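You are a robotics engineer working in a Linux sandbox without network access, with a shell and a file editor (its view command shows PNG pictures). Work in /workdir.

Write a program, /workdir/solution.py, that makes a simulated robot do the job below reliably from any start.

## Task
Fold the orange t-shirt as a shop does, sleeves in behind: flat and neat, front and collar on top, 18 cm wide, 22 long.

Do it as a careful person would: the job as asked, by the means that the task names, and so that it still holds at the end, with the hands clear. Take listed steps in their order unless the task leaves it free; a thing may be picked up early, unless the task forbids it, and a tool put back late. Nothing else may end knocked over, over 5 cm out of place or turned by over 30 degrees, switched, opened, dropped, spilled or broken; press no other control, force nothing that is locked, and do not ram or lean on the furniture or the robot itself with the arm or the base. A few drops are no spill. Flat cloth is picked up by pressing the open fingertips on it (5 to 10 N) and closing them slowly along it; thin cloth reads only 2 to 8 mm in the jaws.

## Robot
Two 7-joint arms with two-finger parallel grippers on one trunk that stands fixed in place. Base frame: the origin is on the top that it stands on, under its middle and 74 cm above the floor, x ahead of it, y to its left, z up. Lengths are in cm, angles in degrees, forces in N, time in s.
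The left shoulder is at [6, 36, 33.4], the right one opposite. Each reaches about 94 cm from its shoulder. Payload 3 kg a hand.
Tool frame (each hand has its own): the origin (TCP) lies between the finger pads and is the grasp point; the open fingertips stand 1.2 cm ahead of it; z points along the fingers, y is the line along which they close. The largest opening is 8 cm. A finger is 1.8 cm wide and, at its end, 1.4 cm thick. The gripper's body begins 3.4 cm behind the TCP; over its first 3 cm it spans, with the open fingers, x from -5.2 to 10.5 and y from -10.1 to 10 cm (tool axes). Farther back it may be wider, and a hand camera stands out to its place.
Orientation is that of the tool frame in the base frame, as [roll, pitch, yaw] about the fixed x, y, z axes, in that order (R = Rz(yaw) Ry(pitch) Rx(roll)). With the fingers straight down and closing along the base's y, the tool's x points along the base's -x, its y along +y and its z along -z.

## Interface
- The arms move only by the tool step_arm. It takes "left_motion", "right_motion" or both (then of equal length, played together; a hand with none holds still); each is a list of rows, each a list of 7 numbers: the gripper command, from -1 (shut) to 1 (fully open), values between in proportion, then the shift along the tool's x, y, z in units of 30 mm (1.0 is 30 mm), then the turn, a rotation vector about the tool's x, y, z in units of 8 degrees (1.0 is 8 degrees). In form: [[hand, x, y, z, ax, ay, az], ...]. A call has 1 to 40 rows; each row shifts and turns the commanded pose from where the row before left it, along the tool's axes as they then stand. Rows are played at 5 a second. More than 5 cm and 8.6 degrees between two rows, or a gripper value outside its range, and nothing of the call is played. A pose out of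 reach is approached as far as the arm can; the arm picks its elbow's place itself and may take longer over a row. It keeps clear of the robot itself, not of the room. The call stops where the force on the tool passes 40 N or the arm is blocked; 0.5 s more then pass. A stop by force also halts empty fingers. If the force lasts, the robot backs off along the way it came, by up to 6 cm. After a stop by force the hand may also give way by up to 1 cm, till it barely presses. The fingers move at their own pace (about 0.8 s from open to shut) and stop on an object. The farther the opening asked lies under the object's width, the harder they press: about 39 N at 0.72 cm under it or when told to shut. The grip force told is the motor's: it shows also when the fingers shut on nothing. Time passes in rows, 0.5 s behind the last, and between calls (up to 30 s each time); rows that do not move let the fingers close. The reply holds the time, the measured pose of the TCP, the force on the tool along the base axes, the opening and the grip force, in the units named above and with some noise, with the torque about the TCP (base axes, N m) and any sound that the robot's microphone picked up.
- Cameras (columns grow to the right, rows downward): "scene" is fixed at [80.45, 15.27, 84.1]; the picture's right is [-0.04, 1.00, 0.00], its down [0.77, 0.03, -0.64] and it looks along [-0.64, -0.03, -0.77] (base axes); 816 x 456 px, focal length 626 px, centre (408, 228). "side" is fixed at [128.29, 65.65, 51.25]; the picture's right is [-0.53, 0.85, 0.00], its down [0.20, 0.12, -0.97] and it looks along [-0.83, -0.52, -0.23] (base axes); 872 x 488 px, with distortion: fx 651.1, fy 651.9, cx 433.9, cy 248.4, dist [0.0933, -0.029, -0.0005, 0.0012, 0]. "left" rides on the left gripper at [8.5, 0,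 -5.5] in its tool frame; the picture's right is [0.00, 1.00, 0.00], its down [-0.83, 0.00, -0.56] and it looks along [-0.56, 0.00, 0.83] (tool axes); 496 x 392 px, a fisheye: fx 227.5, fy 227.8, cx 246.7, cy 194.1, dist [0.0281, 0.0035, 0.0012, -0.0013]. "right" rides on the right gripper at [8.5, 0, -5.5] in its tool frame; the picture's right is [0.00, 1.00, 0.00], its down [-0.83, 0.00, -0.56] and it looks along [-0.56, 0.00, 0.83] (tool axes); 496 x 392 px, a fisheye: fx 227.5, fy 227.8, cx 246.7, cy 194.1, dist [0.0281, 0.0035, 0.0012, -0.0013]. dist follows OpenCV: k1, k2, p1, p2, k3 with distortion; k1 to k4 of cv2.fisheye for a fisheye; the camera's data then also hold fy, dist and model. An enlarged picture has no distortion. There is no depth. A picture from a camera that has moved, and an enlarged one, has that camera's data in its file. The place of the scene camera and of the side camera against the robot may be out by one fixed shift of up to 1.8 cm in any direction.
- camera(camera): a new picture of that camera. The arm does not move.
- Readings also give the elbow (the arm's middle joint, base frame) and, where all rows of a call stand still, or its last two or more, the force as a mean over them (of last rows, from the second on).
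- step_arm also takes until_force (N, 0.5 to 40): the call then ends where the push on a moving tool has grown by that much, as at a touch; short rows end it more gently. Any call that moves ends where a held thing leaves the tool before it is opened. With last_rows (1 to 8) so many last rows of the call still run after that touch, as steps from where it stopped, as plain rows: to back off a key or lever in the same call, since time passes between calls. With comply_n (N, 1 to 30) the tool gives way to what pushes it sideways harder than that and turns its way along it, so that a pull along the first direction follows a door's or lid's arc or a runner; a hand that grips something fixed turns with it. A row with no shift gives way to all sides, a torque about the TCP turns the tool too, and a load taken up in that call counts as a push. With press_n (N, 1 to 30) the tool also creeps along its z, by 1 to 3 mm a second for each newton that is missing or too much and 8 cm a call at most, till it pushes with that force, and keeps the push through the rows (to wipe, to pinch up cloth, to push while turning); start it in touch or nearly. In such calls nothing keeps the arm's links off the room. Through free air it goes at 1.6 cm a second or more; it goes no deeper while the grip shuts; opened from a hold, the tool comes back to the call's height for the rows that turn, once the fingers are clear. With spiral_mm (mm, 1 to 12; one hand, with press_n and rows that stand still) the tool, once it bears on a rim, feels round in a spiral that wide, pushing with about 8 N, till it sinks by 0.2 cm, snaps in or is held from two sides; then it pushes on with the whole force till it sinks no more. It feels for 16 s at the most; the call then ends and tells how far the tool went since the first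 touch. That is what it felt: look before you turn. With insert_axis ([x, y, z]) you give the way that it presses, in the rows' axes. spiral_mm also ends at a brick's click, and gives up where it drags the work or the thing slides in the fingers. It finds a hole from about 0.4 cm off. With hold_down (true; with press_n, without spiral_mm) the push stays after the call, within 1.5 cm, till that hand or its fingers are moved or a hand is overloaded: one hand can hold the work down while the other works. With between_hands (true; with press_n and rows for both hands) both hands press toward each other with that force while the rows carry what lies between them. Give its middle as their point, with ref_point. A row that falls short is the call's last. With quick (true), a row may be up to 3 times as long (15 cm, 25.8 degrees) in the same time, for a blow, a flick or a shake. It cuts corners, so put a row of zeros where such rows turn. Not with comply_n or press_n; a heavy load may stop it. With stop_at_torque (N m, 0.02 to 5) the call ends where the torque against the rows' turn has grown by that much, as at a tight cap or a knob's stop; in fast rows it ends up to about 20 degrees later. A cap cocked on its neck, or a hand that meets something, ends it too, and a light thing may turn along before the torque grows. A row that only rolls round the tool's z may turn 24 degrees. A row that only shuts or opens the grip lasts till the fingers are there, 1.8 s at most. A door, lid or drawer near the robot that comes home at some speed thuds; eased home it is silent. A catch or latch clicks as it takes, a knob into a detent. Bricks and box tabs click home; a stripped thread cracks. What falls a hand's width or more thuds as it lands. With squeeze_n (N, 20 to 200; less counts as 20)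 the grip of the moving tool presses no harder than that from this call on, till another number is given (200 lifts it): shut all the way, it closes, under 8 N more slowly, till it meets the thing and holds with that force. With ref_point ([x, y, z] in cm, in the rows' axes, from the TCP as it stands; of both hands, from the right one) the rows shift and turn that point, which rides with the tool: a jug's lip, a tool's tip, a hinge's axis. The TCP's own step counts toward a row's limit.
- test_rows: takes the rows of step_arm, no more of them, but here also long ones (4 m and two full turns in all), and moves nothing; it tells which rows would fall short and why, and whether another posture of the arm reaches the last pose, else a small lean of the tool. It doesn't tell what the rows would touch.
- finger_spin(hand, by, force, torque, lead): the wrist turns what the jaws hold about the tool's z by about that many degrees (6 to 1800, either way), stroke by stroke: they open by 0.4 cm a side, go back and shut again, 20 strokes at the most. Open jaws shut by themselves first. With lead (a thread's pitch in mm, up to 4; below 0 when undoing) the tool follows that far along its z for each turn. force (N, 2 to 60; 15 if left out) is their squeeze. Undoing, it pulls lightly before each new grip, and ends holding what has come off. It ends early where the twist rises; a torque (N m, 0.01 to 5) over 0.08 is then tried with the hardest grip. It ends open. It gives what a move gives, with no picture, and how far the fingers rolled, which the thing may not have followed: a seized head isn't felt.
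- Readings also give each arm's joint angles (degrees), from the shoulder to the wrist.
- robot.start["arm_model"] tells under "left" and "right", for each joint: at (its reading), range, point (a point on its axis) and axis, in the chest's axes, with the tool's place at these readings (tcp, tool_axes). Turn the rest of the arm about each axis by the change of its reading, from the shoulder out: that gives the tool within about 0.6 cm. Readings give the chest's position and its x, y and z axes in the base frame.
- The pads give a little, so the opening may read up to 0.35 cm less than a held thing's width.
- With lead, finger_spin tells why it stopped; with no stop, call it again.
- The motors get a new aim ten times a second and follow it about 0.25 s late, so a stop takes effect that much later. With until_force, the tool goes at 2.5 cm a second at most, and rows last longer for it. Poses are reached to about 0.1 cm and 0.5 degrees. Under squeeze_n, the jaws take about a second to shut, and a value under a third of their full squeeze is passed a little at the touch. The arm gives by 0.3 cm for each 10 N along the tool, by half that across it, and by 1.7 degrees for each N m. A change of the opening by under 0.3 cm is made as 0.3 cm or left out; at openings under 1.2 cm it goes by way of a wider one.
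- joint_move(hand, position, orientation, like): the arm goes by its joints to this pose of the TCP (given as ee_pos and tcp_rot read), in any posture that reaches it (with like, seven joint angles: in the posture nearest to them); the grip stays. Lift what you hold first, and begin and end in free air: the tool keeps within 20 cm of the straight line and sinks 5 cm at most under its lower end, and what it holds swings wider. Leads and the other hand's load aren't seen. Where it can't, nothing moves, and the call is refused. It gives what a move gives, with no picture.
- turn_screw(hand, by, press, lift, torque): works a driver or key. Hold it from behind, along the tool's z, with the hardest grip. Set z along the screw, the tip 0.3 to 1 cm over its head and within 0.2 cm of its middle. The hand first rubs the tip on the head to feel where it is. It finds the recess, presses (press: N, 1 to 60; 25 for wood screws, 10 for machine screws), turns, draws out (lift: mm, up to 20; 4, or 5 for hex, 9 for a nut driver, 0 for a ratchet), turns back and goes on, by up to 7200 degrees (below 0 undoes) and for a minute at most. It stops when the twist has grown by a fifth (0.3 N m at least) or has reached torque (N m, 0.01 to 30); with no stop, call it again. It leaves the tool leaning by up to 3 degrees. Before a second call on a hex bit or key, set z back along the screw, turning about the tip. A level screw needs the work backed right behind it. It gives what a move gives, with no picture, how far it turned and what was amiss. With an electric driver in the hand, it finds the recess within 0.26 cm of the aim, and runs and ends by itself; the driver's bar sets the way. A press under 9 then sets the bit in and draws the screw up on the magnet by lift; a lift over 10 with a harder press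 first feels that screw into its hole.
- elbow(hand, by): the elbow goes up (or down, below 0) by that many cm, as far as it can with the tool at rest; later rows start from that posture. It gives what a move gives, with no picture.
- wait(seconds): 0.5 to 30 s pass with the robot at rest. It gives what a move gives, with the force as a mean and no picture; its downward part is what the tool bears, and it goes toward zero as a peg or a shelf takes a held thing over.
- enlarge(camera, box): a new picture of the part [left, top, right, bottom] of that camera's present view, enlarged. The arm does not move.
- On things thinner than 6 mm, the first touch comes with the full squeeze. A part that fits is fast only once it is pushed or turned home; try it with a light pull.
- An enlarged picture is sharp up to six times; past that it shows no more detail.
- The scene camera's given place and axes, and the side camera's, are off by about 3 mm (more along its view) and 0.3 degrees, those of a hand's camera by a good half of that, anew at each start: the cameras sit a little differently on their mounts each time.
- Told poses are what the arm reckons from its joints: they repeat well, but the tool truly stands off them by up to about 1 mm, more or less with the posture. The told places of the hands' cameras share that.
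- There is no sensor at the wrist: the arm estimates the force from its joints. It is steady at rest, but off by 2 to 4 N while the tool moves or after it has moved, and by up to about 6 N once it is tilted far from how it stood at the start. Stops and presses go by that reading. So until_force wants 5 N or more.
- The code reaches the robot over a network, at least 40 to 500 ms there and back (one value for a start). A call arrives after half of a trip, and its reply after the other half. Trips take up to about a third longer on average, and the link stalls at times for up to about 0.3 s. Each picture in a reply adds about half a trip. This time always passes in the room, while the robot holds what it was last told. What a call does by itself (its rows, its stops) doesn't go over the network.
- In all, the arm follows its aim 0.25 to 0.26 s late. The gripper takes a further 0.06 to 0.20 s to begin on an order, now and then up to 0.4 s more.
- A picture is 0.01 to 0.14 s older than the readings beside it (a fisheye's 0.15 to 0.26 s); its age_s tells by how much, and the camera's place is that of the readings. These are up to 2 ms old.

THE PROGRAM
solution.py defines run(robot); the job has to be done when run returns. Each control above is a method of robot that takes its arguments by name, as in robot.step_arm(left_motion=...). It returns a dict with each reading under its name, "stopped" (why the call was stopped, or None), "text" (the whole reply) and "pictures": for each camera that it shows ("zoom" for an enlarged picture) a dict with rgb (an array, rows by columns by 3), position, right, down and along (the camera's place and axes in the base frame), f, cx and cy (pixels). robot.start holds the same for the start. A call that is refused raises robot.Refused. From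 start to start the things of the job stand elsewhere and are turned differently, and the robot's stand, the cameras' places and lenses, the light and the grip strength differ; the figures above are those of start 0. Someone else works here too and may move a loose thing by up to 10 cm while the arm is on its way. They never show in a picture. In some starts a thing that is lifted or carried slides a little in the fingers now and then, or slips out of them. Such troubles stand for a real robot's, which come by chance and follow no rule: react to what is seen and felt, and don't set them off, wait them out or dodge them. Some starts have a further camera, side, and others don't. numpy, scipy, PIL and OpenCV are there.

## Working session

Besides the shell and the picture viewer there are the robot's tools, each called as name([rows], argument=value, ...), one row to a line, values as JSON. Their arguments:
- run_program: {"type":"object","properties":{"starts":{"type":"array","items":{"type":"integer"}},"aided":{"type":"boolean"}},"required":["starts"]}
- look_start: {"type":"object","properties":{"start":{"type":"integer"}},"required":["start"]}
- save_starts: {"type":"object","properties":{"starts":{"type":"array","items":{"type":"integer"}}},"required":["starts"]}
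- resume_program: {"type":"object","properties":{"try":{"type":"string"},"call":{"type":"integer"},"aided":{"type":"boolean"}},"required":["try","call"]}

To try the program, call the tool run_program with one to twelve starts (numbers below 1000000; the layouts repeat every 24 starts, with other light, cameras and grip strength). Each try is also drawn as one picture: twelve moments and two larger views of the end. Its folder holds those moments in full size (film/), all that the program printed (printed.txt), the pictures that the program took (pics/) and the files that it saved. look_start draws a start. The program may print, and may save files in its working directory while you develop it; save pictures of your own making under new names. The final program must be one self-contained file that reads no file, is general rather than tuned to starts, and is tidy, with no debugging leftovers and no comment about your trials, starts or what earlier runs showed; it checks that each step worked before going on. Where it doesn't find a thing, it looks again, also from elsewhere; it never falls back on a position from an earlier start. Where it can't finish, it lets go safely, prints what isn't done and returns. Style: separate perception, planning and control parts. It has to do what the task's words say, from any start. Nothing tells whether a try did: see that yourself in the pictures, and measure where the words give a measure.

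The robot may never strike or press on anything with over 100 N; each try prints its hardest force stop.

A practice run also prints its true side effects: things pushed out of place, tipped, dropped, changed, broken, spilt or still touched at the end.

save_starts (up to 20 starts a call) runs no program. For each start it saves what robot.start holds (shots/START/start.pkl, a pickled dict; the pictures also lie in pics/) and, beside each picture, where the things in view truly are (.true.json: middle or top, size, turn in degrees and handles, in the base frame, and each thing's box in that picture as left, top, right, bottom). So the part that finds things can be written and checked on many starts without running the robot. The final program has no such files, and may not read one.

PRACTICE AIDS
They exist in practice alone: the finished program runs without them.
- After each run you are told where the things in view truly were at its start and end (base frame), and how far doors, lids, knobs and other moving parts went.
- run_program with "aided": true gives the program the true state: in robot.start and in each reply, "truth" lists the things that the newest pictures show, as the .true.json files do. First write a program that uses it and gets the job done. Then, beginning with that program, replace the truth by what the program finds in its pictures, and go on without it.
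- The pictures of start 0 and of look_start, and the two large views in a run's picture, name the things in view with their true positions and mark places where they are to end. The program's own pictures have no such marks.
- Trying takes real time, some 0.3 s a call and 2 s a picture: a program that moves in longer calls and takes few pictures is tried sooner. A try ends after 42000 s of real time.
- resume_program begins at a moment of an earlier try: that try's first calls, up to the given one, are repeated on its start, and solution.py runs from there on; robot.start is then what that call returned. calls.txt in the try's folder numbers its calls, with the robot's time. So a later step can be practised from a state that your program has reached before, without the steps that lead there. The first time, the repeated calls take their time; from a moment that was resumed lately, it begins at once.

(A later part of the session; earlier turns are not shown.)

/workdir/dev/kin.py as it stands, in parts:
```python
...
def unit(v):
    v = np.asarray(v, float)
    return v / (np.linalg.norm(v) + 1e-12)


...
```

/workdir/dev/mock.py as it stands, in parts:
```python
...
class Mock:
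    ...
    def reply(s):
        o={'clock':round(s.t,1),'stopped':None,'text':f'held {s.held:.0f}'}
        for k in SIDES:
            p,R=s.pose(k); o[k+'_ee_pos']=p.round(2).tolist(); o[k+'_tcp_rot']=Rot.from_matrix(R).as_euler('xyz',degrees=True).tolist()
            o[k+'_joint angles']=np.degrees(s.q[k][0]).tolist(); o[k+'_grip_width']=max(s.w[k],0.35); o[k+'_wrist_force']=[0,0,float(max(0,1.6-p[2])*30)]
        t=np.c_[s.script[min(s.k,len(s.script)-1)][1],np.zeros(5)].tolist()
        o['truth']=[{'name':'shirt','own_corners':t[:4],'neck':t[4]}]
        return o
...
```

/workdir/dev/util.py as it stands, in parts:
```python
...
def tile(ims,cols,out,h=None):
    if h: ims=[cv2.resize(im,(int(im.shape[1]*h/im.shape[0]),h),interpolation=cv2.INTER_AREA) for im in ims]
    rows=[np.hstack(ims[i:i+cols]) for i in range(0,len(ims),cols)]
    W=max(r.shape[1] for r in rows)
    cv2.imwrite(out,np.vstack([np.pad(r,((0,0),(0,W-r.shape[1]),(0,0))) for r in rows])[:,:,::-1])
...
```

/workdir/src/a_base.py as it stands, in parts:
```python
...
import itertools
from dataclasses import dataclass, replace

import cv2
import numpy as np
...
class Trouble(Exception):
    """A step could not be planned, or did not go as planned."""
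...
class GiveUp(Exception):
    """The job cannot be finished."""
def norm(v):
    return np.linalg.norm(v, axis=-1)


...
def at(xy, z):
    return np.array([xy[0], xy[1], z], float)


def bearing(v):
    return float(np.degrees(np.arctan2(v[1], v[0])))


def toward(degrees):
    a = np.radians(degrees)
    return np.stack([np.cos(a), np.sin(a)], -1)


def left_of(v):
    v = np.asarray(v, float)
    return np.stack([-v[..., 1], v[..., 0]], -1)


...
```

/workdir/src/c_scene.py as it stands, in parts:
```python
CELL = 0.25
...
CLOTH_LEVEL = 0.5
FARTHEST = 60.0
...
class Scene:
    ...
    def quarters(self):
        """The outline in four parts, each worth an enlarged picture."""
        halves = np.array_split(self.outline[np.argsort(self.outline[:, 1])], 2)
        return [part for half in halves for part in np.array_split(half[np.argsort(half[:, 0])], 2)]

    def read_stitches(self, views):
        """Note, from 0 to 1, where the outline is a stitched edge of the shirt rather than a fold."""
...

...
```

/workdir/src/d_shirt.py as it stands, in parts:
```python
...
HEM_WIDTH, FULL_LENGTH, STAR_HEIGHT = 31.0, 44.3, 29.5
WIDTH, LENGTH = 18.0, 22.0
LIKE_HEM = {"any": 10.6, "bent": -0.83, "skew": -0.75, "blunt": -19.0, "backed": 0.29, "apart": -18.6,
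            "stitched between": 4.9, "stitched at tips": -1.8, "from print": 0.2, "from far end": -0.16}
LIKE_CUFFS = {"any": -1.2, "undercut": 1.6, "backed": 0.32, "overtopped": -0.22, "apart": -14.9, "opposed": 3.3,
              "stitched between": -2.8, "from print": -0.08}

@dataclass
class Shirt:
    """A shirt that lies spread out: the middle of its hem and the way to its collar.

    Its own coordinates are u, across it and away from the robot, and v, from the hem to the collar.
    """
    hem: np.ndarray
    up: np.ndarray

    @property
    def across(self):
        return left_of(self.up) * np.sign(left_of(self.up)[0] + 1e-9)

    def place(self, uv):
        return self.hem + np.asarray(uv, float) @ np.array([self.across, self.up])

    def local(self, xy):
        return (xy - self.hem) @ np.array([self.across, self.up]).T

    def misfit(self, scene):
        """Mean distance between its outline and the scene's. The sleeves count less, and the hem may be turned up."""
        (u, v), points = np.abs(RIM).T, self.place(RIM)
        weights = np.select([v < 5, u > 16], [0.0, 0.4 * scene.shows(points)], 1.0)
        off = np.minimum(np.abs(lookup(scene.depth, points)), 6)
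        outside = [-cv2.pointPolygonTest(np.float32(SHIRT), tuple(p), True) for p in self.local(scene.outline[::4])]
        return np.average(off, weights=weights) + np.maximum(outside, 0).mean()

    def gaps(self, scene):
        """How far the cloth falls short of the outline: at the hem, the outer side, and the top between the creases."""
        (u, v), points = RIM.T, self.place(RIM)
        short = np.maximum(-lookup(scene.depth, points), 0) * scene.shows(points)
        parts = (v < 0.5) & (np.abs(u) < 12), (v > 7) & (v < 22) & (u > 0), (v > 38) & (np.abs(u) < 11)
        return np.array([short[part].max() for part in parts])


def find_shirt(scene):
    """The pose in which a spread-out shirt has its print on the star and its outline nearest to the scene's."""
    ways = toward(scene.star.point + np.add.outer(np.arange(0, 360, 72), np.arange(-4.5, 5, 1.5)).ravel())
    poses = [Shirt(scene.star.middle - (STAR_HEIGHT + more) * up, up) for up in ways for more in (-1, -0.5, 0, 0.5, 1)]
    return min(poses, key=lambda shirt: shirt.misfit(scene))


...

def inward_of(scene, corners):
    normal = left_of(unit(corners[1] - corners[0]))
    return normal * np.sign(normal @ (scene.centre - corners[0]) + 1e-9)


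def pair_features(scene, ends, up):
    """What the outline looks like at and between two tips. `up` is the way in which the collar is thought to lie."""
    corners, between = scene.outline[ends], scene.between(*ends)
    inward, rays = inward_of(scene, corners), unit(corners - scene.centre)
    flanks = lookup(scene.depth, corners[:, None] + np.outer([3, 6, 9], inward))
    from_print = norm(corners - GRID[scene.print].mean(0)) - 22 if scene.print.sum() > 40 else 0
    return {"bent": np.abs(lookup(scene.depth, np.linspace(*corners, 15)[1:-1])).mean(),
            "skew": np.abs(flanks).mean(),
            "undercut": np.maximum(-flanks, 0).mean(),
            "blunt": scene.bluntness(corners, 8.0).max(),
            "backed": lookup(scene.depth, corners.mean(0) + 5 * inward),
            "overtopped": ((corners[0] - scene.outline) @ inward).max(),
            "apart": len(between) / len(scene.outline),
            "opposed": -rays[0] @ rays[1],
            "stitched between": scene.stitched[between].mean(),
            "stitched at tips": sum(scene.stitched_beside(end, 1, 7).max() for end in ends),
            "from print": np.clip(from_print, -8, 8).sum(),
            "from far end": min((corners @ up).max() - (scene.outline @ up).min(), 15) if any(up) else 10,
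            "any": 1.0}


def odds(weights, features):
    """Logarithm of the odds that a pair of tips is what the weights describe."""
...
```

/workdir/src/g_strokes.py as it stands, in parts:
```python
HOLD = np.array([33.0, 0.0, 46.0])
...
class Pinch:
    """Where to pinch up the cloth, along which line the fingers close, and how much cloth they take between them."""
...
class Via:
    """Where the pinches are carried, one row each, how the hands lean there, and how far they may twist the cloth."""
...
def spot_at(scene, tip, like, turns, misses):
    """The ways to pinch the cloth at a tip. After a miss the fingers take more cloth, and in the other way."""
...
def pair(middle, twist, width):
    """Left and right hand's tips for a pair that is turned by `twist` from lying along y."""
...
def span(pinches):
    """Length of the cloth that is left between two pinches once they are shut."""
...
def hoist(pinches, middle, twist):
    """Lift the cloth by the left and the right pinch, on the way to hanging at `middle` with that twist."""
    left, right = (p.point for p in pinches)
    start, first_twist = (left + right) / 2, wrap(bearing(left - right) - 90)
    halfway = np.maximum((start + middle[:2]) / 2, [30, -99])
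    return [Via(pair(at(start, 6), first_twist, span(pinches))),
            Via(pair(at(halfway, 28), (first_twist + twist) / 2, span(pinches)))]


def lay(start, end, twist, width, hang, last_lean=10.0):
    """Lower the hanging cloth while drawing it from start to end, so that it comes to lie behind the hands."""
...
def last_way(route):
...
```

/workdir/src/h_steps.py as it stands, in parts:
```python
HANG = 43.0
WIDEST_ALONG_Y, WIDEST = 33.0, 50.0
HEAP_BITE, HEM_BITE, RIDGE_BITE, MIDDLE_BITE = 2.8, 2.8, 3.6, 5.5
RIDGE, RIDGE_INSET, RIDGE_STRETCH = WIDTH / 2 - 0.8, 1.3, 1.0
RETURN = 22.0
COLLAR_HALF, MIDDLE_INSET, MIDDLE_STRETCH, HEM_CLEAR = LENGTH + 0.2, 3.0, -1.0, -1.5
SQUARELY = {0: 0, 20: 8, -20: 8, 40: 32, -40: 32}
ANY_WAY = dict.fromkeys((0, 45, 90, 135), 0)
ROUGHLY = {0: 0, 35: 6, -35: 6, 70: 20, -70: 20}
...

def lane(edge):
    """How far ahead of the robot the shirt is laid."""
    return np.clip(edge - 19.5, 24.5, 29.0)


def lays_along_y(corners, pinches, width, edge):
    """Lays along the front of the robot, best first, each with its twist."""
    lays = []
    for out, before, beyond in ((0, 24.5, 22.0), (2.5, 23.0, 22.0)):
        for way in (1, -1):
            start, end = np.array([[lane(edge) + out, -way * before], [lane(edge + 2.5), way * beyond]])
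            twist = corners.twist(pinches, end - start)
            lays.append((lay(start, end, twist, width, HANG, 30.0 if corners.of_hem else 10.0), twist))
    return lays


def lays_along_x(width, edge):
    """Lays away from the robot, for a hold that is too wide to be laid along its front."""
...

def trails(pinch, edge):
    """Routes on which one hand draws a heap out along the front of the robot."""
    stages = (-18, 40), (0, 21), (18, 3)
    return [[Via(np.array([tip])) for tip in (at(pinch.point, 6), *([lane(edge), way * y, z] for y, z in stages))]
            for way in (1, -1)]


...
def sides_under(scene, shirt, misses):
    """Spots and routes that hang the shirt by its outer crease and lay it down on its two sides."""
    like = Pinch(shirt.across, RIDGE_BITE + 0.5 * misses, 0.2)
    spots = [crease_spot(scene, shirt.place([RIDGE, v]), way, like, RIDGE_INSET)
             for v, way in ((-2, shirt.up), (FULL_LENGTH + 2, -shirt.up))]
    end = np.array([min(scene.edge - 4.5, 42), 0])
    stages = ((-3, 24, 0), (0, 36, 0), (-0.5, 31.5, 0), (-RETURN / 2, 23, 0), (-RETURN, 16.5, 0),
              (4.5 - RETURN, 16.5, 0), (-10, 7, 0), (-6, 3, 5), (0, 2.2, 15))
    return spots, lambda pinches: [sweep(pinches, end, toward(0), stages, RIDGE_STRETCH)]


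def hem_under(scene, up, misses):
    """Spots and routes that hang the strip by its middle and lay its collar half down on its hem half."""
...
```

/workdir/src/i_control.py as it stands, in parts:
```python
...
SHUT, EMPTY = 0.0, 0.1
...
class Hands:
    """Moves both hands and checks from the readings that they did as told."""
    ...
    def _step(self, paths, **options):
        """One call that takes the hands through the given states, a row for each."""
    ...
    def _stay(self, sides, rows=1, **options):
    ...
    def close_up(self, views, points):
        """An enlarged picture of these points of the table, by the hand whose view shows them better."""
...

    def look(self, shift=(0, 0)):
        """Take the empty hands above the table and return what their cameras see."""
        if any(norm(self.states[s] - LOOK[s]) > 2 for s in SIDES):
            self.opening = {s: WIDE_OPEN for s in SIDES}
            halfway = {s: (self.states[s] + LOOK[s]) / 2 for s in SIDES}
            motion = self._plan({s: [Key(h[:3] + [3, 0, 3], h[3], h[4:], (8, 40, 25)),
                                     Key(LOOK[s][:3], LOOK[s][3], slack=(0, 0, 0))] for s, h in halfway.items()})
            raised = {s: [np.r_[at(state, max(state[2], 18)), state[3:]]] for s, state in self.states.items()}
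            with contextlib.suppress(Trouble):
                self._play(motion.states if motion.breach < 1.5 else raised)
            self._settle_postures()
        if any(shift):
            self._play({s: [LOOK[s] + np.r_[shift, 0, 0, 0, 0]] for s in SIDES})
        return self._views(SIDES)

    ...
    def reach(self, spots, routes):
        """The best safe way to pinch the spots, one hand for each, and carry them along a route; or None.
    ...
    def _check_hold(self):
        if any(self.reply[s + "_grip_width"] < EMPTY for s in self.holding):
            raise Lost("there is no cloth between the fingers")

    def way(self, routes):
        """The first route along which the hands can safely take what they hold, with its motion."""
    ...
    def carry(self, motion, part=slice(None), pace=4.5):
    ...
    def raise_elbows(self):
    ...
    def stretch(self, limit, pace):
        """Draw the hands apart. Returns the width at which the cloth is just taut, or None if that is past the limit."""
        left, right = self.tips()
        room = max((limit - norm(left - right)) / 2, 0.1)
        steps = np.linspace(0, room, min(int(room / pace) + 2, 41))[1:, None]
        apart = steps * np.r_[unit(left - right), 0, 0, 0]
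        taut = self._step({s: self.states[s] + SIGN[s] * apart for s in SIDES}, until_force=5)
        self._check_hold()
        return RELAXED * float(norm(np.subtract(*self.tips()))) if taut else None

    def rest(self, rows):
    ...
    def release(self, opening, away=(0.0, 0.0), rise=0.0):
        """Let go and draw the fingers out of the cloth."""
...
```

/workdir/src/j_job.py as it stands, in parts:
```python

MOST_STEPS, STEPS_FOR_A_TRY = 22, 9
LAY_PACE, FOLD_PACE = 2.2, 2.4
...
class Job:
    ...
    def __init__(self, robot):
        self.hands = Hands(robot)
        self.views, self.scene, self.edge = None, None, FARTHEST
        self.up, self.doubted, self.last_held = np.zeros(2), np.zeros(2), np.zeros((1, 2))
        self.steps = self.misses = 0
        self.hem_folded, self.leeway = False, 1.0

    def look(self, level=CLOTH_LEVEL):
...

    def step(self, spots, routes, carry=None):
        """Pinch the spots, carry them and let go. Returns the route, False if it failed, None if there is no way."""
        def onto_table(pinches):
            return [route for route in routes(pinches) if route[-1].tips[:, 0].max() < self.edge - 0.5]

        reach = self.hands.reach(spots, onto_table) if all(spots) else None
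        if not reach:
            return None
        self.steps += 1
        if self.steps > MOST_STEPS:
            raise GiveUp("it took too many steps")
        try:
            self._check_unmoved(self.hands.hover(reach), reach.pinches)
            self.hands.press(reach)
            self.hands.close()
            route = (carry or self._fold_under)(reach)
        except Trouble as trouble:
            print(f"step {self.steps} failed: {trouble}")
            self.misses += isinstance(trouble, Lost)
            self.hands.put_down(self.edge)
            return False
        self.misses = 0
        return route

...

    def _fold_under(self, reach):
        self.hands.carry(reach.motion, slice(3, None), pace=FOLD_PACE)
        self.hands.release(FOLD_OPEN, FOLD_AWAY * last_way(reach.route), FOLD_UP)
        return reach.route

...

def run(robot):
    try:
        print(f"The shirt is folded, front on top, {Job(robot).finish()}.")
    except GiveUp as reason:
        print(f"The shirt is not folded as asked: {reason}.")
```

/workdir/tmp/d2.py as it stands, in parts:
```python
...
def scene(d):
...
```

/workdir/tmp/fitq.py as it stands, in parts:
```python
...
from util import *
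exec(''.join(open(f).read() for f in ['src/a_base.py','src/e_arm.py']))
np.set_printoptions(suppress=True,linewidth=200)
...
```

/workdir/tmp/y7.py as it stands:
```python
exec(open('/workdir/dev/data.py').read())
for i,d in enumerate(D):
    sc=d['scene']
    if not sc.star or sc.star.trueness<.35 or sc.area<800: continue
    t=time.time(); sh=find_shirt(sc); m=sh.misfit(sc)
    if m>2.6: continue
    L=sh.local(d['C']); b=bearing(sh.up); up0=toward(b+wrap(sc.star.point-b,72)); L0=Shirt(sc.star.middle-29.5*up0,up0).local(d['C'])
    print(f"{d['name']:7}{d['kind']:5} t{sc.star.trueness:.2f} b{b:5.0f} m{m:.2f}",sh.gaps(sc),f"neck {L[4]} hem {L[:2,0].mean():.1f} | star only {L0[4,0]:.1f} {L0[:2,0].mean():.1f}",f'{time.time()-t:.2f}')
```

View /workdir/tmp/s.jpg

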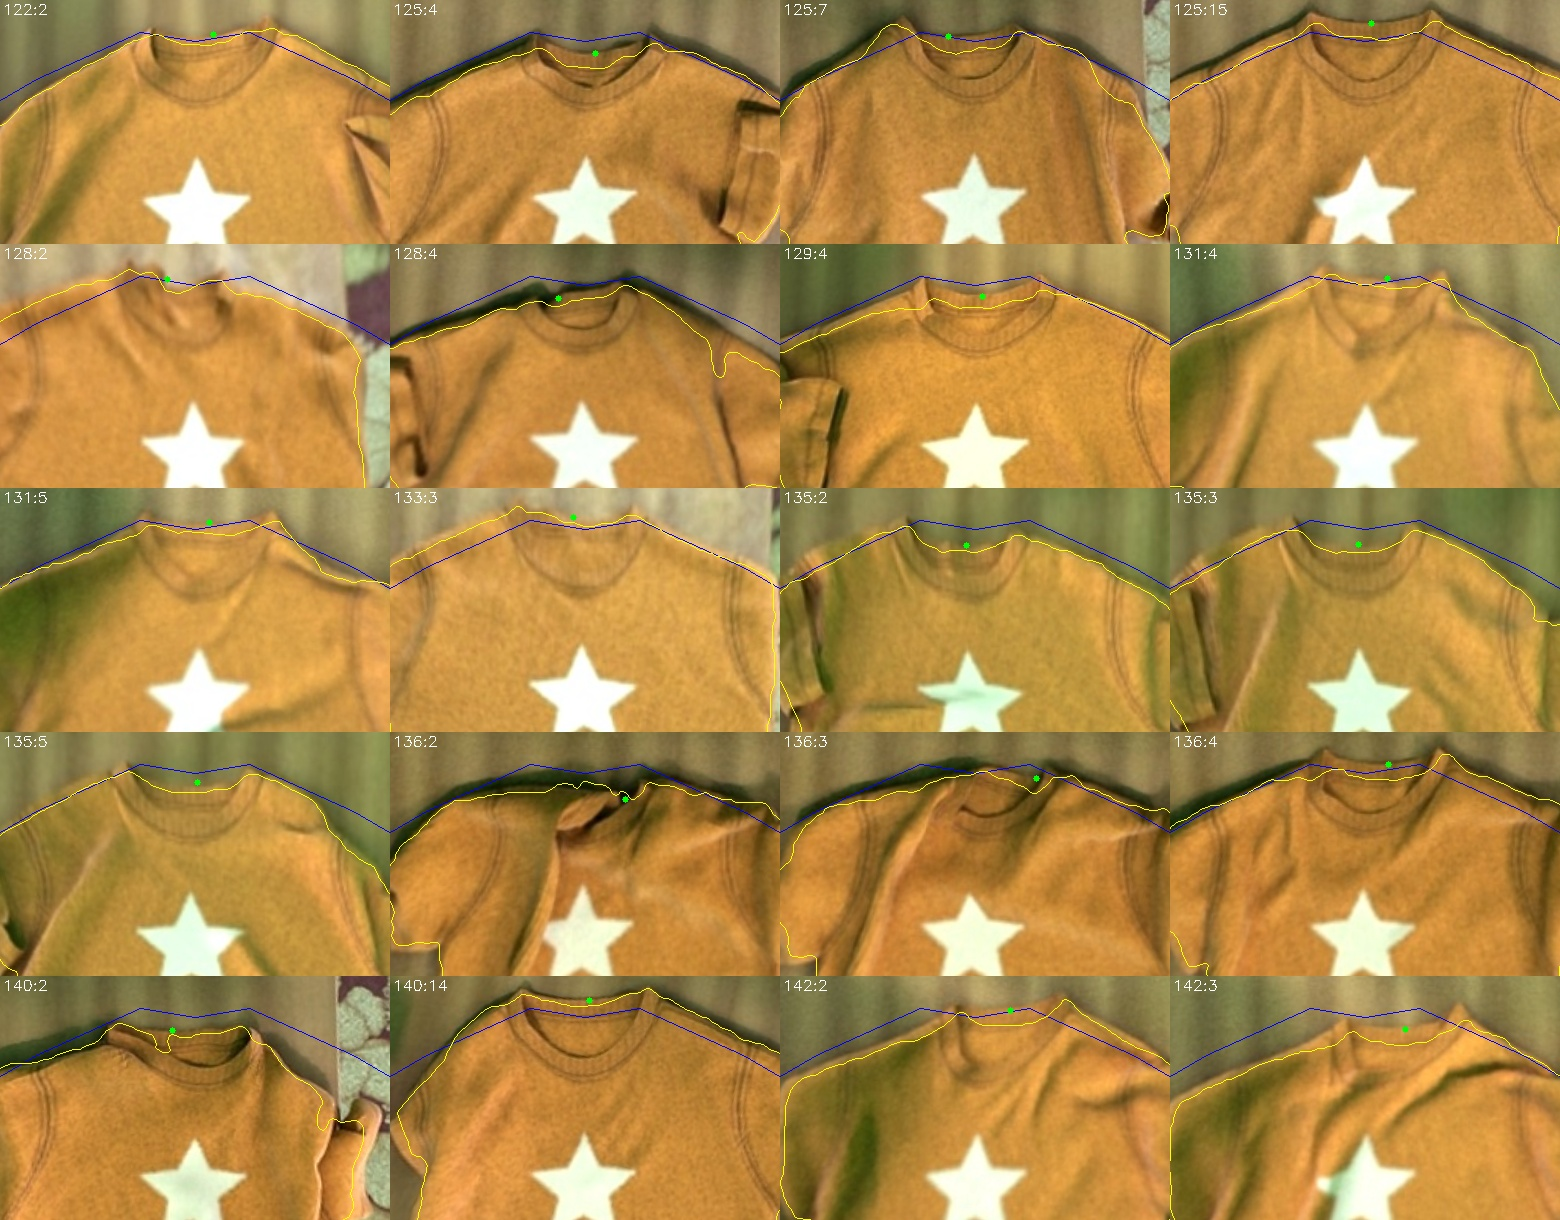

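```bash
cd /workdir && python3 - <<'E'
p='src/d_shirt.py'; s=open(p).read()
a=s.index('    ways = toward(scene.star.point'); b=s.index('    return min(poses')
s=s[:a]+'''    ways, heights = toward(scene.star.point + np.arange(0, 360, 72)), STAR_HEIGHT + np.arange(-1, 1.1, 0.5)
    poses = [Shirt(scene.star.middle - height * up, up) for up in ways for height in heights]
'''+s[b:]
open(p,'w').write(s)
E
sed -i 's/if m>2.6/if m>2.3/' tmp/y7.py; python3 tmp/y7.py | sed 's/| star only.*//'
```

```text
122:2  hem   t0.61 b   91 m1.21 [2.  0.  1.1] neck [ 1.6 43.7] hem 0.6 
125:4  hem   t0.61 b   95 m1.05 [6.5 1.8 1.7] neck [ 0.9 43.1] hem -0.3 
125:7  hem   t0.63 b   88 m1.55 [4.  0.  1.1] neck [-2.2 44. ] hem -2.7 
125:15 hem   t0.92 b   92 m0.78 [5.3 1.1 0.9] neck [ 0.5 44. ] hem 0.7 
128:1  tips  t0.58 b -122 m1.68 [5.1 0.9 4.7] neck [-2.2 44.1] hem -2.8 
128:2  hem   t0.59 b  -87 m0.98 [3.9 0.  2.2] neck [-2.3 43.1] hem -1.1 
128:4  hem   t0.60 b   98 m1.34 [3.5 3.2 1.3] neck [-2.2 43.5] hem 0.5 
129:4  hem   t0.62 b   94 m1.02 [3.  0.6 1.6] neck [ 0.6 43.2] hem 0.7 
131:3  tips  t0.53 b   74 m1.85 [7.1 2.7 2.2] neck [ 0.9 44.8] hem 0.8 
131:4  hem   t0.59 b   86 m1.21 [4.4 1.1 0.7] neck [ 1.9 44.7] hem -1.3 
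131:5  hem   t0.55 b   95 m1.13 [5.  1.6 0.7] neck [ 1.2 44.2] hem -1.8 
133:3  hem   t0.60 b  -91 m0.71 [2.4 0.  0.9] neck [-0.9 43.5] hem -1.4 
135:2  hem   t0.59 b  -90 m1.17 [3.5 0.6 1.4] neck [-0.7 42.8] hem 0.1 
135:3  hem   t0.60 b  -90 m1.52 [2.9 1.1 1.6] neck [-0.5 42.9] hem 1.2 
135:5  hem   t0.59 b  -90 m1.15 [3.6 1.  1.6] neck [ 0.2 42.8] hem 1.1 
136:1  tips  t0.53 b   55 m2.27 [5.3 0.7 5. ] neck [ 2.4 41.8] hem 1.1 
136:3  hem   t0.60 b   95 m1.97 [7.1 0.  1.7] neck [ 5.  43.2] hem 3.4 
136:4  hem   t0.61 b   92 m1.90 [7.7 0.  1.8] neck [ 1.9 43.3] hem 3.0 
140:2  hem   t0.59 b   88 m2.24 [5.7 0.  2.6] neck [-1.9 43.5] hem -0.2 
140:14 hem   t0.61 b  104 m1.21 [6.3 0.5 0.1] neck [ 0.4 44. ] hem 1.0 
142:2  hem   t0.58 b   91 m1.66 [4.  0.9 2.9] neck [ 2.9 43.2] hem -1.2 
142:3  hem   t0.57 b   92 m2.16 [5.2 0.  2.2] neck [ 3.3 43.6] hem 2.0 
```

```bash
cd /workdir && python3 - <<'E'
p='src/d_shirt.py'; s=open(p).read()
a=s.index('@dataclass\nclass Bounds'); b=s.index('def inward_of')
s=s[:a]+'''@dataclass
class Bounds:
    """The smallest rectangle round a folded shirt, what part of it is cloth, and how far off its axis the star lies."""
    up: np.ndarray
    width: float
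    length: float
    filled: float
    off_centre: float

    def __str__(self):
        return f"{self.width:.1f} cm wide and {self.length:.1f} cm long"


def find_bounds(scene, up):
    ways = toward(bearing(up) + np.arange(-30, 30.1, 0.5))
    sizes = np.stack([np.ptp(scene.outline @ axes.T, axis=0) + CELL for axes in (left_of(ways), ways)], 1)
    best = np.argmin(sizes.prod(1))
    aside = (scene.outline - scene.star.middle) @ left_of(ways[best]) if scene.star else np.array([np.inf])
    return Bounds(ways[best], *sizes[best], scene.area / sizes[best].prod(), abs(aside.max() + aside.min()) / 2)


'''+s[b:]
open(p,'w').write(s)

p='src/g_strokes.py'; s=open(p).read()
s=s.replace('''    """Lift the cloth by the left and the right pinch, on the way to hanging at `middle` with that twist."""''','''    """Lift the cloth by the left and the right pinch till it hangs at `middle` with that twist."""''')
s=s.replace('''    return [Via(pair(at(start, 6), first_twist, span(pinches))),
            Via(pair(at(halfway, 28), (first_twist + twist) / 2, span(pinches)))]''','''    stages = (at(start, 6), first_twist), (at(halfway, 28), (first_twist + twist) / 2), (middle, twist)
    return [Via(pair(*stage, span(pinches))) for stage in stages]''')
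open(p,'w').write(s)

p='src/h_steps.py'; s=open(p).read()
s=s.replace('WIDEST_ALONG_Y, WIDEST = 33.0, 50.0','WIDEST_ALONG_Y, WIDEST = 33.0, 42.5\nHEAPED, BUNCHED, OPEN = 450, 650, 800')
s=s.replace('WIDTH / 2 - 0.8, 1.3, 1.0\nRETURN = 22.0','WIDTH / 2 - 0.7, 1.3, 1.0\nPANEL = WIDTH - 0.7')
s=s.replace('LENGTH + 0.2, 3.0, -1.0, -1.5','LENGTH + 0.7, 2.8, -1.0, -1.5')
a=s.index('@dataclass\nclass Corners'); b=s.index('def lane(')
s=s[:a]+'''@dataclass
class LastLay:
    """What is known from laying the shirt down: the way the hands went, where they let go, and which face is up.

    `by_hem` counts how many times in a row it has hung by its hem.
    """
    way: tuple = (0.0, 0.0)
    held: tuple = ()
    by_hem: int = 0
    face_up: bool = None

    @property
    def up(self):
        return np.multiply(self.way, -1 if self.by_hem else 1)

    def hung_by(self, points):
        return len(self.held) > 0 and all(norm(points - place).min() < 8 for place in self.held)


@dataclass
class Corners:
    """Two places to hang the shirt by, the way from them into the cloth, and which face is thought to be up."""
    points: np.ndarray
    spots: list
    inward: np.ndarray
    face_up: bool
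    of_hem: bool

    def faces_robot(self, pinches):
        """Whether the shirt's front faces the robot when it hangs from the left and the right pinch."""
        return (left_of(pinches[0].point - pinches[1].point) @ self.inward > 0) == self.face_up

    def twist(self, pinches, way):
        """The twist of the hands with which a lay along `way` leaves the shirt face up."""
        return 90 if self.faces_robot(pinches) == (way[1] > 0) else -90


def heap_spot(scene, tip, misses):
    like = Pinch(unit(scene.centre - tip), HEAP_BITE, 0.8 if scene.area < 400 else 0.3)
    return spot_at(scene, tip, like, ANY_WAY, misses)


def corners_at(scene, ends, last, misses, of_hem=False):
    points = scene.outline[ends]
    inward = inward_of(scene, points)
    spots = [spot_at(scene, point, Pinch(inward, HEM_BITE, 0.2), ROUGHLY, misses) if of_hem
             else heap_spot(scene, point, misses) for point in points]
    face_up = scene.face_up or scene.area < HEAPED if last.face_up is None else last.face_up
    return Corners(points, spots, inward, face_up, of_hem)


def corner_choices(scene, last, misses):
    """Pairs of corners, best first.

    Hanging by the cuffs squares the shirt up, and hanging by the hem then lays it flat, so the two take turns.
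    Of a bunched shirt, the tip that hung lowest is a true corner, and makes a new pair with another.
    """
    tips = scene.tips()
    pairs = [([a, b], pair_features(scene, [a, b], last.up)) for a, b in itertools.combinations(tips, 2)
             if norm(scene.outline[a] - scene.outline[b]) > 14]
    if scene.area > HEAPED and last.by_hem <= (0 if scene.face_up else 1):
        hems = [(odds(LIKE_HEM, features), ends) for ends, features in pairs if features["span"] > 16.5]
        for chance, ends in sorted(hems, reverse=True)[:2]:
            if chance > -1:
                yield corners_at(scene, ends, last, misses, of_hem=True)
    if last.by_hem:
        tops = [np.argmax(scene.outline @ (aside + 0.5 * last.up)) for aside in (left_of(last.up), -left_of(last.up))]
        yield corners_at(scene, tops, last, misses)

    def promise(ends, features):
        chance = odds(LIKE_CUFFS, features)
        if len(last.held) and not last.by_hem and scene.area < BUNCHED and tips[np.argmin(scene.outline[tips] @ last.way)] in ends:
            chance = max(chance, odds(LIKE_HEM, features) + 2.5) + 3
        return chance - 5 * last.hung_by(scene.outline[ends])

    for ends, _ in sorted(pairs, key=lambda pair: -promise(*pair))[:5]:
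        yield corners_at(scene, ends, last, misses)


'''+s[b:]
s=s.replace('''    stages = ((-3, 24, 0), (0, 36, 0), (-0.5, 31.5, 0), (-RETURN / 2, 23, 0), (-RETURN, 16.5, 0),
              (4.5 - RETURN, 16.5, 0), (-10, 7, 0), (-6, 3, 5), (0, 2.2, 15))''','''    stages = ((-3, 24, 0), (0, 36, 0), (-0.5, 31.5, 0), (-11, 23.5, 0), (-PANEL - 5.2, PANEL, 0),
              (-PANEL - 1, PANEL, 0), (-10, 7.3, 0), (-6, 3, 5), (0, 2.2, 15))''')
open(p,'w').write(s)

p='src/d_shirt.py'; s=open(p).read()
s=s.replace('''            "any": 1.0}''','''            "span": norm(corners[0] - corners[1]),
            "any": 1.0}''')
open(p,'w').write(s)

p='src/i_control.py'; s=open(p).read()
s=s.replace('''        if any(self.reply[s + "_grip_width"] < EMPTY for s in self.holding):
''','''        if "left the tool" in str(self.reply["stopped"]) or any(self.reply[s + "_grip_width"] < EMPTY for s in self.holding):
''')
open(p,'w').write(s)
E
grep -n "rest(\|_stay" src/*.py; grep -ho "stop=.*" runs/023_*/log.txt | sed 's/[0-9.]\+/N/g' | sort | uniq -c | sort -rn | cut -c1-220
```

```text
src/i_control.py:65:    def _stay(self, sides, rows=1, **options):
src/i_control.py:287:    def rest(self, rows):
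src/i_control.py:288:        self._stay(self.holding, rows)
src/i_control.py:294:        self._stay(sides)
   2707 stop=None
     45 stop=stopped in row N (right hand): the force on the tool changed by as much as was asked; the commanded pose now lies on the row's line, as far along as the tool got
     24 stop=stopped in row N (left hand): the force on the tool changed by as much as was asked; the commanded pose now lies on the row's line, as far along as the tool got
      6 stop=stopped in row N (left hand): the force on the tool passed its limit at N N (the readings are from after the stop); the commanded pose is now the measured one
      3 stop=stopped in row N (right hand): the force on the tool passed its limit at N N (the readings are from after the stop); the commanded pose is now the measured one
      3 stop=stopped in row N (left hand): the held thing left the tool; the commanded pose is now the measured one
      2 stop=stopped in row N (right hand): the held thing left the tool; the commanded pose is now the measured one
```

```bash
cd /workdir && sed -i 's/aside + 0.5 \* last.up/aside + 0.6 * last.up/' src/h_steps.py && python3 - <<'E'
p='src/i_control.py'; s=open(p).read()
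s=s.replace('''    def rest(self, rows):
        self._stay(self.holding, rows)

''','').replace('''    def _stay(self, sides, rows=1, **options):
        return self._step({s: np.tile(self.states[s], (rows, 1)) for s in sides}, **options)

''','').replace("        self._stay(sides)\n","        self._step({s: [self.states[s]] for s in sides})\n")
open(p,'w').write(s)

p='src/h_steps.py'; s=open(p).read()
s=s.replace('''def trails(pinch, edge):''','''def hangs(corners, pinches, edge):
    """Routes that hang the shirt from its pinched corners and lay it down, at about the width it is likely to have."""
    if span(pinches) > WIDEST_ALONG_Y and not corners.of_hem:
        return [hoist(pinches, HOLD, 0) + lays_along_x(span(pinches), edge)[2]]
    lays = lays_along_y(corners, pinches, max(span(pinches), 24), edge)
    if corners.of_hem:
        return [hoist(pinches, route[0].tips.mean(0), twist) + route[1:] for route, twist in lays]
    return [hoist(pinches, HOLD, 0) + route for route, _ in lays]


def lays(corners, pinches, tips, width, edge):
    """Routes, best first, that lay the shirt down from where it hangs, once its width is known."""
    routes = [route for route, _ in lays_along_y(corners, pinches, width, edge) if width < WIDEST_ALONG_Y]
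    if corners.of_hem:
        routes = sorted(routes, key=lambda route: norm(route[0].tips - tips).sum())[:3]
    return routes + lays_along_x(width, edge)


def trails(pinch, edge):''')
s=s.replace('''    lays = lays_along_y(corners, pinches, max(span(pinches), 24), edge)
    if corners.of_hem:
        return [hoist(pinches, route[0].tips.mean(0), twist) + route[1:] for route, twist in lays]
    return [hoist(pinches, HOLD, 0) + route for route, _ in lays]''','''    ways = lays_along_y(corners, pinches, max(span(pinches), 24), edge)
    if corners.of_hem:
        return [hoist(pinches, route[0].tips.mean(0), twist) + route[1:] for route, twist in ways]
    return [hoist(pinches, HOLD, 0) + route for route, _ in ways]''')
s=s.replace('''    lays = []
    for out,''','''    ways = []
    for out,''').replace('''            lays.append((lay(''','''            ways.append((lay(''').replace('''    return lays

''','''    return ways

''')
s=s.replace('''    def faces_robot(self, pinches):''','''    def widest(self, pinches):
        """How far apart the hands may draw these pinches."""
        missing = max(HEM_WIDTH - norm(np.subtract(*self.points)), 0)
        return span(pinches) + missing + 0.5 if self.of_hem else WIDEST

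    def faces_robot(self, pinches):''')
open(p,'w').write(s)

p='src/j_job.py'; s=open(p).read()
a=s.index('MOST_STEPS'); b=s.index('    def look(')
s=s[:a]+'''MOST_STEPS, STEPS_FOR_A_TRY = 30, 9
LAY_PACE, FOLD_PACE = 2.2, 2.4
FOLD_OPEN, FOLD_AWAY, FOLD_UP = 3.5, 2.0, 2.0
TRUE_STAR, FLAT_MISFIT, FLAT_GAPS, LEEWAY_A_STEP = 0.5, 1.25, np.array([5.2, 2.5, 2.1]), 0.03
STRIP_TOLERANCE, TOLERANCE, FILLED, OFF_CENTRE = 3.5, 2.2, 0.78, 2.5


class Job:
    """Spreads the shirt out face up, folds its sides and its hem half in behind, and looks after each step."""

    def __init__(self, robot):
        self.hands = Hands(robot)
        self.views, self.scene, self.edge = None, None, FARTHEST
        self.last, self.doubted = LastLay(), np.zeros(2)
        self.steps = self.misses = 0

'''+s[b:]
a=s.index('    def _fold_under('); b=s.index('def run(')
s=s[:a]+'''    def _sweep(self, reach):
        self.last = LastLay()
        self.hands.carry(reach.motion, slice(3, None), pace=FOLD_PACE)
        self.hands.release(FOLD_OPEN, FOLD_AWAY * last_way(reach.route), FOLD_UP)
        self.last = LastLay(last_way(reach.route), reach.route[-1].tips[:, :2])

    def _hang_and_lay(self, corners, reach):
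        """Lift the shirt, draw it taut between the hands, and lay it down."""
        by_hem = self.last.by_hem + 1 if corners.of_hem else 0
        self.last = LastLay()
        self.hands.carry(reach.motion, slice(3, 6))
        width = self.hands.stretch(corners.widest(reach.pinches), 0.25 if by_hem else 0.4)
        self.hands.raise_elbows()
        route, motion = self.hands.way(lays(corners, reach.pinches, self.hands.tips(), width, self.edge))
        self.hands.carry(motion, pace=LAY_PACE)
        way = last_way(route)
        self.hands.release(3.5, 2.5 * way)
        self.last = LastLay(way, route[-1].tips[:, :2], by_hem)
        if way[0] > 0.7 and self.scene.area > OPEN:
            # Laid away from the robot the shirt is pleated, so the star no longer tells which face is up.
            self.last.face_up = corners.faces_robot(reach.pinches)

    def hang_by(self, corners):
        return self.step(corners.spots, partial(hangs, corners, edge=self.edge), partial(self._hang_and_lay, corners))

    def draw_out(self, tip):
        return self.step([heap_spot(self.scene, tip, self.misses)], partial(trails, edge=self.edge), self._sweep)

    def hang_once(self):
        """Hang the shirt by two corners and lay it down again; with no two in reach, draw it out by one."""
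        self.scene.read_stitches([self.hands.close_up(self.views, part) for part in self.scene.quarters()])
        tries = itertools.chain(map(self.hang_by, corner_choices(self.scene, self.last, self.misses)),
                                map(self.draw_out, self.scene.outline[self.scene.tips()]))
        if all(worked is None for worked in tries):
            raise GiveUp("no corner of the shirt is within reach")
        self.look()

    def flat_shirt(self):
        """The shirt's pose, if it lies flat on its back. The more steps have been taken, the less flat will do."""
        if not self.scene.star or self.scene.star.trueness < TRUE_STAR:
            return None
        shirt, leeway = find_shirt(self.scene), 1 + LEEWAY_A_STEP * self.steps
        flat = shirt.misfit(self.scene) < leeway * FLAT_MISFIT and (shirt.gaps(self.scene) < leeway * FLAT_GAPS).all()
        return shirt if flat else None

    def spread_out(self):
        self.hang_once()
        while not self.flat_shirt():
            self.hang_once()

    def _fold(self, spots, routes, up, level):
        """Make one fold and look at it. Returns the shirt's new bounds, or None if the fold failed."""
        worked = self.step(spots, routes, self._sweep)
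        if worked is None:
            raise Trouble("a crease of the shirt is out of reach")
        self.look(level if worked else CLOTH_LEVEL)
        if not worked:
            return None
        folded = find_bounds(self.scene, up)
        self.last = LastLay(-folded.up, by_hem=2)
        return folded

    def fold_sides(self):
        """Fold both sides and their sleeves in behind. Returns the bounds of the strip."""
        for shirt in iter(self.flat_shirt, None):
            strip = self._fold(*sides_under(self.scene, shirt, self.misses), [0, shirt.up[1]], level=1.0)
            if strip:
                return strip
        raise Trouble("the shirt no longer lies flat")

    def fold_in_half(self, strip):
        """Fold the hem half in behind. Returns the bounds of the packet."""
        while strip.length > 35 and (self.is_tidy(strip, STRIP_TOLERANCE) or not self.may_start_over()):
            packet = self._fold(*hem_under(self.scene, strip.up, self.misses), strip.up, level=1.2)
            if packet:
                return packet
            strip = find_bounds(self.scene, strip.up)
        raise Trouble(f"with its sides folded the shirt is {strip}, and not tidy")

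    @staticmethod
    def is_tidy(folded, tolerance):
        return abs(folded.width - WIDTH) < tolerance and folded.filled > FILLED and folded.off_centre < OFF_CENTRE

    def may_start_over(self):
        return self.steps <= MOST_STEPS - STEPS_FOR_A_TRY

    def finish(self):
        """Fold the shirt, and do it again while the result is not neat and there are steps to spare."""
        self.look()
        while True:
            self.spread_out()
            try:
                packet = self.fold_in_half(self.fold_sides())
            except Trouble as trouble:
                print(f"Starting over: {trouble}.")
                continue
            if self.is_tidy(packet, TOLERANCE) and abs(packet.length - LENGTH) < TOLERANCE:
                return packet
            if not self.may_start_over():
                raise GiveUp(f"it is {packet}, and not neat")
            print(f"Starting over: the shirt is {packet}, and not neat.")


'''+s[b:]
s=s.replace('''    def step(self, spots, routes, carry=None):
        """Pinch the spots, carry them and let go. Returns the route, False if it failed, None if there is no way."""''','''    def step(self, spots, routes, carry):
        """Pinch the spots, carry them and let go. Returns whether that worked, or None if there is no safe way."""''')
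s=s.replace("            route = (carry or self._fold_under)(reach)\n","            carry(reach)\n").replace("        self.misses = 0\n        return route\n","        self.misses = 0\n        return True\n")
open(p,'w').write(s)
p='src/a_base.py'; s=open(p).read()
s=s.replace("from dataclasses import dataclass, replace\n","from dataclasses import dataclass, replace\nfrom functools import partial\n")
open(p,'w').write(s)
p='src/h_steps.py'; s=open(p).read()
s=s.replace("def trails(pinch, edge):","def trails(pinches, edge):").replace("(at(pinch.point, 6), *(","(at(pinches[0].point, 6), *(")
open(p,'w').write(s)
p='src/i_control.py'; s=open(p).read()
s=s.replace('''"""Draw the hands apart. Returns the width at which the cloth is just taut, or None if that is past the limit."""''','''"""Draw the hands apart. Returns the width at which the cloth is just taut, or the limit if that comes first."""''').replace("if taut else None","if taut else limit")
open(p,'w').write(s)
E
cat tmp/u4.py dev/mock.py dev/load.py | head -150; cat tmp/w1.py
```

```text
exec(open('/workdir/dev/mock.py').read()); os.chdir('/workdir/tmp'); open('log.txt','w')
exec(open('/workdir/solution.py').read().replace('CELL ** 2 > 10','CELL ** 2 > -1')); T0=time.time()
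i=int(sys.argv[1]); k=real_heap(i)[1]; sh=Shirt(np.array([26,23.]),toward(-90))
M=Mock(i,[real_heap(i),(np.array([[14,23],[44,23],[43,-8],[15,-10.]]),k),(sh.place(SHIRT),k),(np.array([[24,-21],[42,-21],[42,22],[24,22.]]),k),(np.array([[24,0],[42,0],[42,22],[24,22.]]),k)]); M.stretch=14
MOST_STEPS=5; run(M)
exec(open('/workdir/dev/load.py').read())
HALF=[tuple(p) for p in HALF_SHIRT[1:]]
TPL=np.array(HALF+[(-u,v) for u,v in HALF[::-1]],float)
def flat(o,ang,down=True):
    up=toward(ang); ac=left_of(up)*(1 if down else -1); P=lambda p:np.array(o)+np.array(p)[...,:1]*ac+np.array(p)[...,1:]*up
    return P(TPL),P([(-15,0),(15,0),(24.5,29.8),(-24.5,29.8),(0,37.)])
def heap(c):
    a=np.arange(0,360,30); return c+toward(a)*np.array([9,12,8,9,9,8,11,8,9,13,8,9])[:,None], c+np.array([[2,6],[-7,3],[-9,0],[9,5],[-2,-10.]])
def real_heap(i):
    t=json.load(open(f'/workdir/shots/{i}/pics/000_scene.true.json'))['things']; t=[x for x in t if 'shirt' in x['name']][0]
    P=np.array(t['own_corners']+[t['neck']])[:,:2]; Q=np.array([[20.6,6.0],[11.8,3.4],[9.0,0.4],[27.0,3.9],[16.3,-10.1]]); a,b=Q-Q.mean(0),P-P.mean(0)
    e=unit([(a*b).sum(),(a[:,0]*b[:,1]-a[:,1]*b[:,0]).sum()]); return (np.load('/workdir/dev/heap.npy')-Q.mean(0))@[e,left_of(e)]+P.mean(0),P
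def folded(o,ang,lo,hi):
    pts,k=flat(o,ang); ac=left_of(toward(ang)); ac=ac*np.sign(ac[0]); u=(pts-o)@ac
    return pts+np.outer(np.clip(u,lo,hi)-u,ac),k
def strip():
    return np.array([[31,-23],[38,-12],[36,10],[31,25],[27,10],[22,-12.]]),np.array([[33,0],[31,-22],[28,-18],[31,24],[30,3.]])
class Mock:
    class Refused(Exception): pass
    def __init__(s,i,script):
        s.start=start(i); s.script=script; s.k=0; s.t=0
        s.arms={k:Arm(k,s.start['arm_model'][k],np.array(s.start['chest position'])) for k in SIDES}
        s.q={k:np.radians([s.start[k+'_joint angles']]) for k in SIDES}; s.w={k:8 for k in SIDES}; s.held=0; s.stretch=3
    def pose(s,k):
        p,R,_,_=s.arms[k].forward(s.q[k]); return p[0],R[0]
    def reply(s):
        o={'clock':round(s.t,1),'stopped':None,'text':f'held {s.held:.0f}'}
        for k in SIDES:
            p,R=s.pose(k); o[k+'_ee_pos']=p.round(2).tolist(); o[k+'_tcp_rot']=Rot.from_matrix(R).as_euler('xyz',degrees=True).tolist()
            o[k+'_joint angles']=np.degrees(s.q[k][0]).tolist(); o[k+'_grip_width']=max(s.w[k],0.35); o[k+'_wrist_force']=[0,0,float(max(0,1.6-p[2])*30)]
        t=np.c_[s.script[min(s.k,len(s.script)-1)][1],np.zeros(5)].tolist()
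        o['truth']=[{'name':'shirt','own_corners':t[:4],'neck':t[4]}]
        return o
    def step_arm(s,until_force=None,press_n=None,squeeze_n=None,quick=False,**m):
        rel=False
        for k in SIDES:
            rows=m.get(k+'_motion')
            if not rows: continue
            assert len(rows)<=40
            if until_force: rows=rows[:s.stretch]
            p,R=s.pose(k)
            for r in np.array(rows):
                if norm(r[1:4])*3>(15 if quick else 5) or norm(r[4:])*8>8.6: raise s.Refused(f'long row {r}')
                p=p+R@r[1:4]*3; R=R@turn(np.radians(r[4:]*8))
                if press_n: p=p+R[:,2]*(p[2]-1.5)
                for _ in range(3): s.q[k]=s.arms[k].follow(s.q[k],p[None],R[None])
                w=(r[0]+1)*4; rel|=s.w[k]==0 and w>0; s.w[k]=w
            n=len(rows)
        s.t+=n*.2+.7; s.k+=rel; s.held+=(n*.2+.7)*(min(s.w.values())==0)
        return {**s.reply(),'stopped':until_force and 'force'}
    def joint_move(s,hand,position,orientation,like):
        s.q[hand]=np.radians([like]); return s.reply()
    def camera(s,camera):
        if camera not in SIDES: return {}
        p,R=s.pose(camera); d=dict(s.start['pictures'][camera])
        d.update(position=p+R@[8.5,0,-5.5],right=R@[0,1,0],down=R@unit([-.83,0,-.56]),along=R@unit([-.56,0,.83]))
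        v=View(d); g=np.stack(np.meshgrid(np.arange(496),np.arange(392)),-1); xy=np.clip(v.on_level(g,0.5)[...,:2],-500,500)
        m=np.zeros(GRID.shape[:2],np.uint8); cv2.fillPoly(m,[((s.script[min(s.k,len(s.script)-1)][0]-CORNER)/CELL)[:,::-1].astype(np.int32)],1)
        d['rgb']=np.where(lookup(m,xy)[...,None]>.5,[190,110,45],[150,125,85]).astype(np.uint8)
        return {'pictures':{camera:d},'truth':s.reply()['truth']}
    def elbow(s,hand,by):
        p,R=s.pose(hand)
        for i in range(40): s.q[hand]=s.arms[hand].follow(s.q[hand]*np.where(np.arange(7)==2,.8 if i<35 else 1,1),p[None],R[None])
        return s.reply()
    def enlarge(s,camera,box): return {"pictures":{"zoom":s.camera(camera).get("pictures",{}).get(camera)}}
import sys, glob, time, os
os.environ.setdefault('OMP_NUM_THREADS','1'); os.environ.setdefault('OPENBLAS_NUM_THREADS','1')
sys.path.insert(0,'/workdir/dev')
from util import *
for _f in sorted(glob.glob('/workdir/src/*.py')): exec(compile(open(_f).read(),_f,'exec'))
np.set_printoptions(precision=1,suppress=True,linewidth=170)
exec(open('/workdir/dev/mock.py').read())
def show(r): return r and (round(r.motion.cost),round(float(r.motion.breach),2),[(p.point.round(1).tolist(),round(p.cost)) for p in r.pinches])
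def setup(i,poly,edge,level=.5):
    h=Hands(Mock(i,[(np.array(poly,float),np.zeros((5,2)))])); return h,Scene(h.look(),level,edge)
if sys.argv[1]=='hem':
  for i,edge in ((97,60),(96,40.1),(117,45)):
    for dx in (-2,0,2):
      for sg in (1,-1):
        for ang,cy in ((0,0),(6,3),(-6,-3)):
            end=min(edge-4.5,42); up=toward(sg*90+ang); c=np.array([end-7.5+dx,cy]); poly=[c+a*9*left_of(up)+b*21*up for a,b in((1,1),(1,-1),(-1,-1),(-1,1))]
            h,sc=setup(i,poly,edge); t=time.time(); print(i,dx,sg,ang,show(h.reach(*hem_under(sc,up,0))),round(time.time()-t),flush=True)
if sys.argv[1]=='sides':
  for i,edge in ((97,60),(96,40.1),(117,45)):
    for dx in (-3,0,3):
      for sg in (1,-1):
        for ang,cy in ((0,0),(10,4),(-10,-4)):
            up=toward(sg*90+ang); sh=Shirt(np.array([lane(edge+2.5)+dx,cy])-23*up,up)
            h,sc=setup(i,sh.place(SHIRT),edge); t=time.time(); print(i,dx,sg,ang,show(h.reach(*sides_under(sc,sh,0))),round(time.time()-t),flush=True)
```

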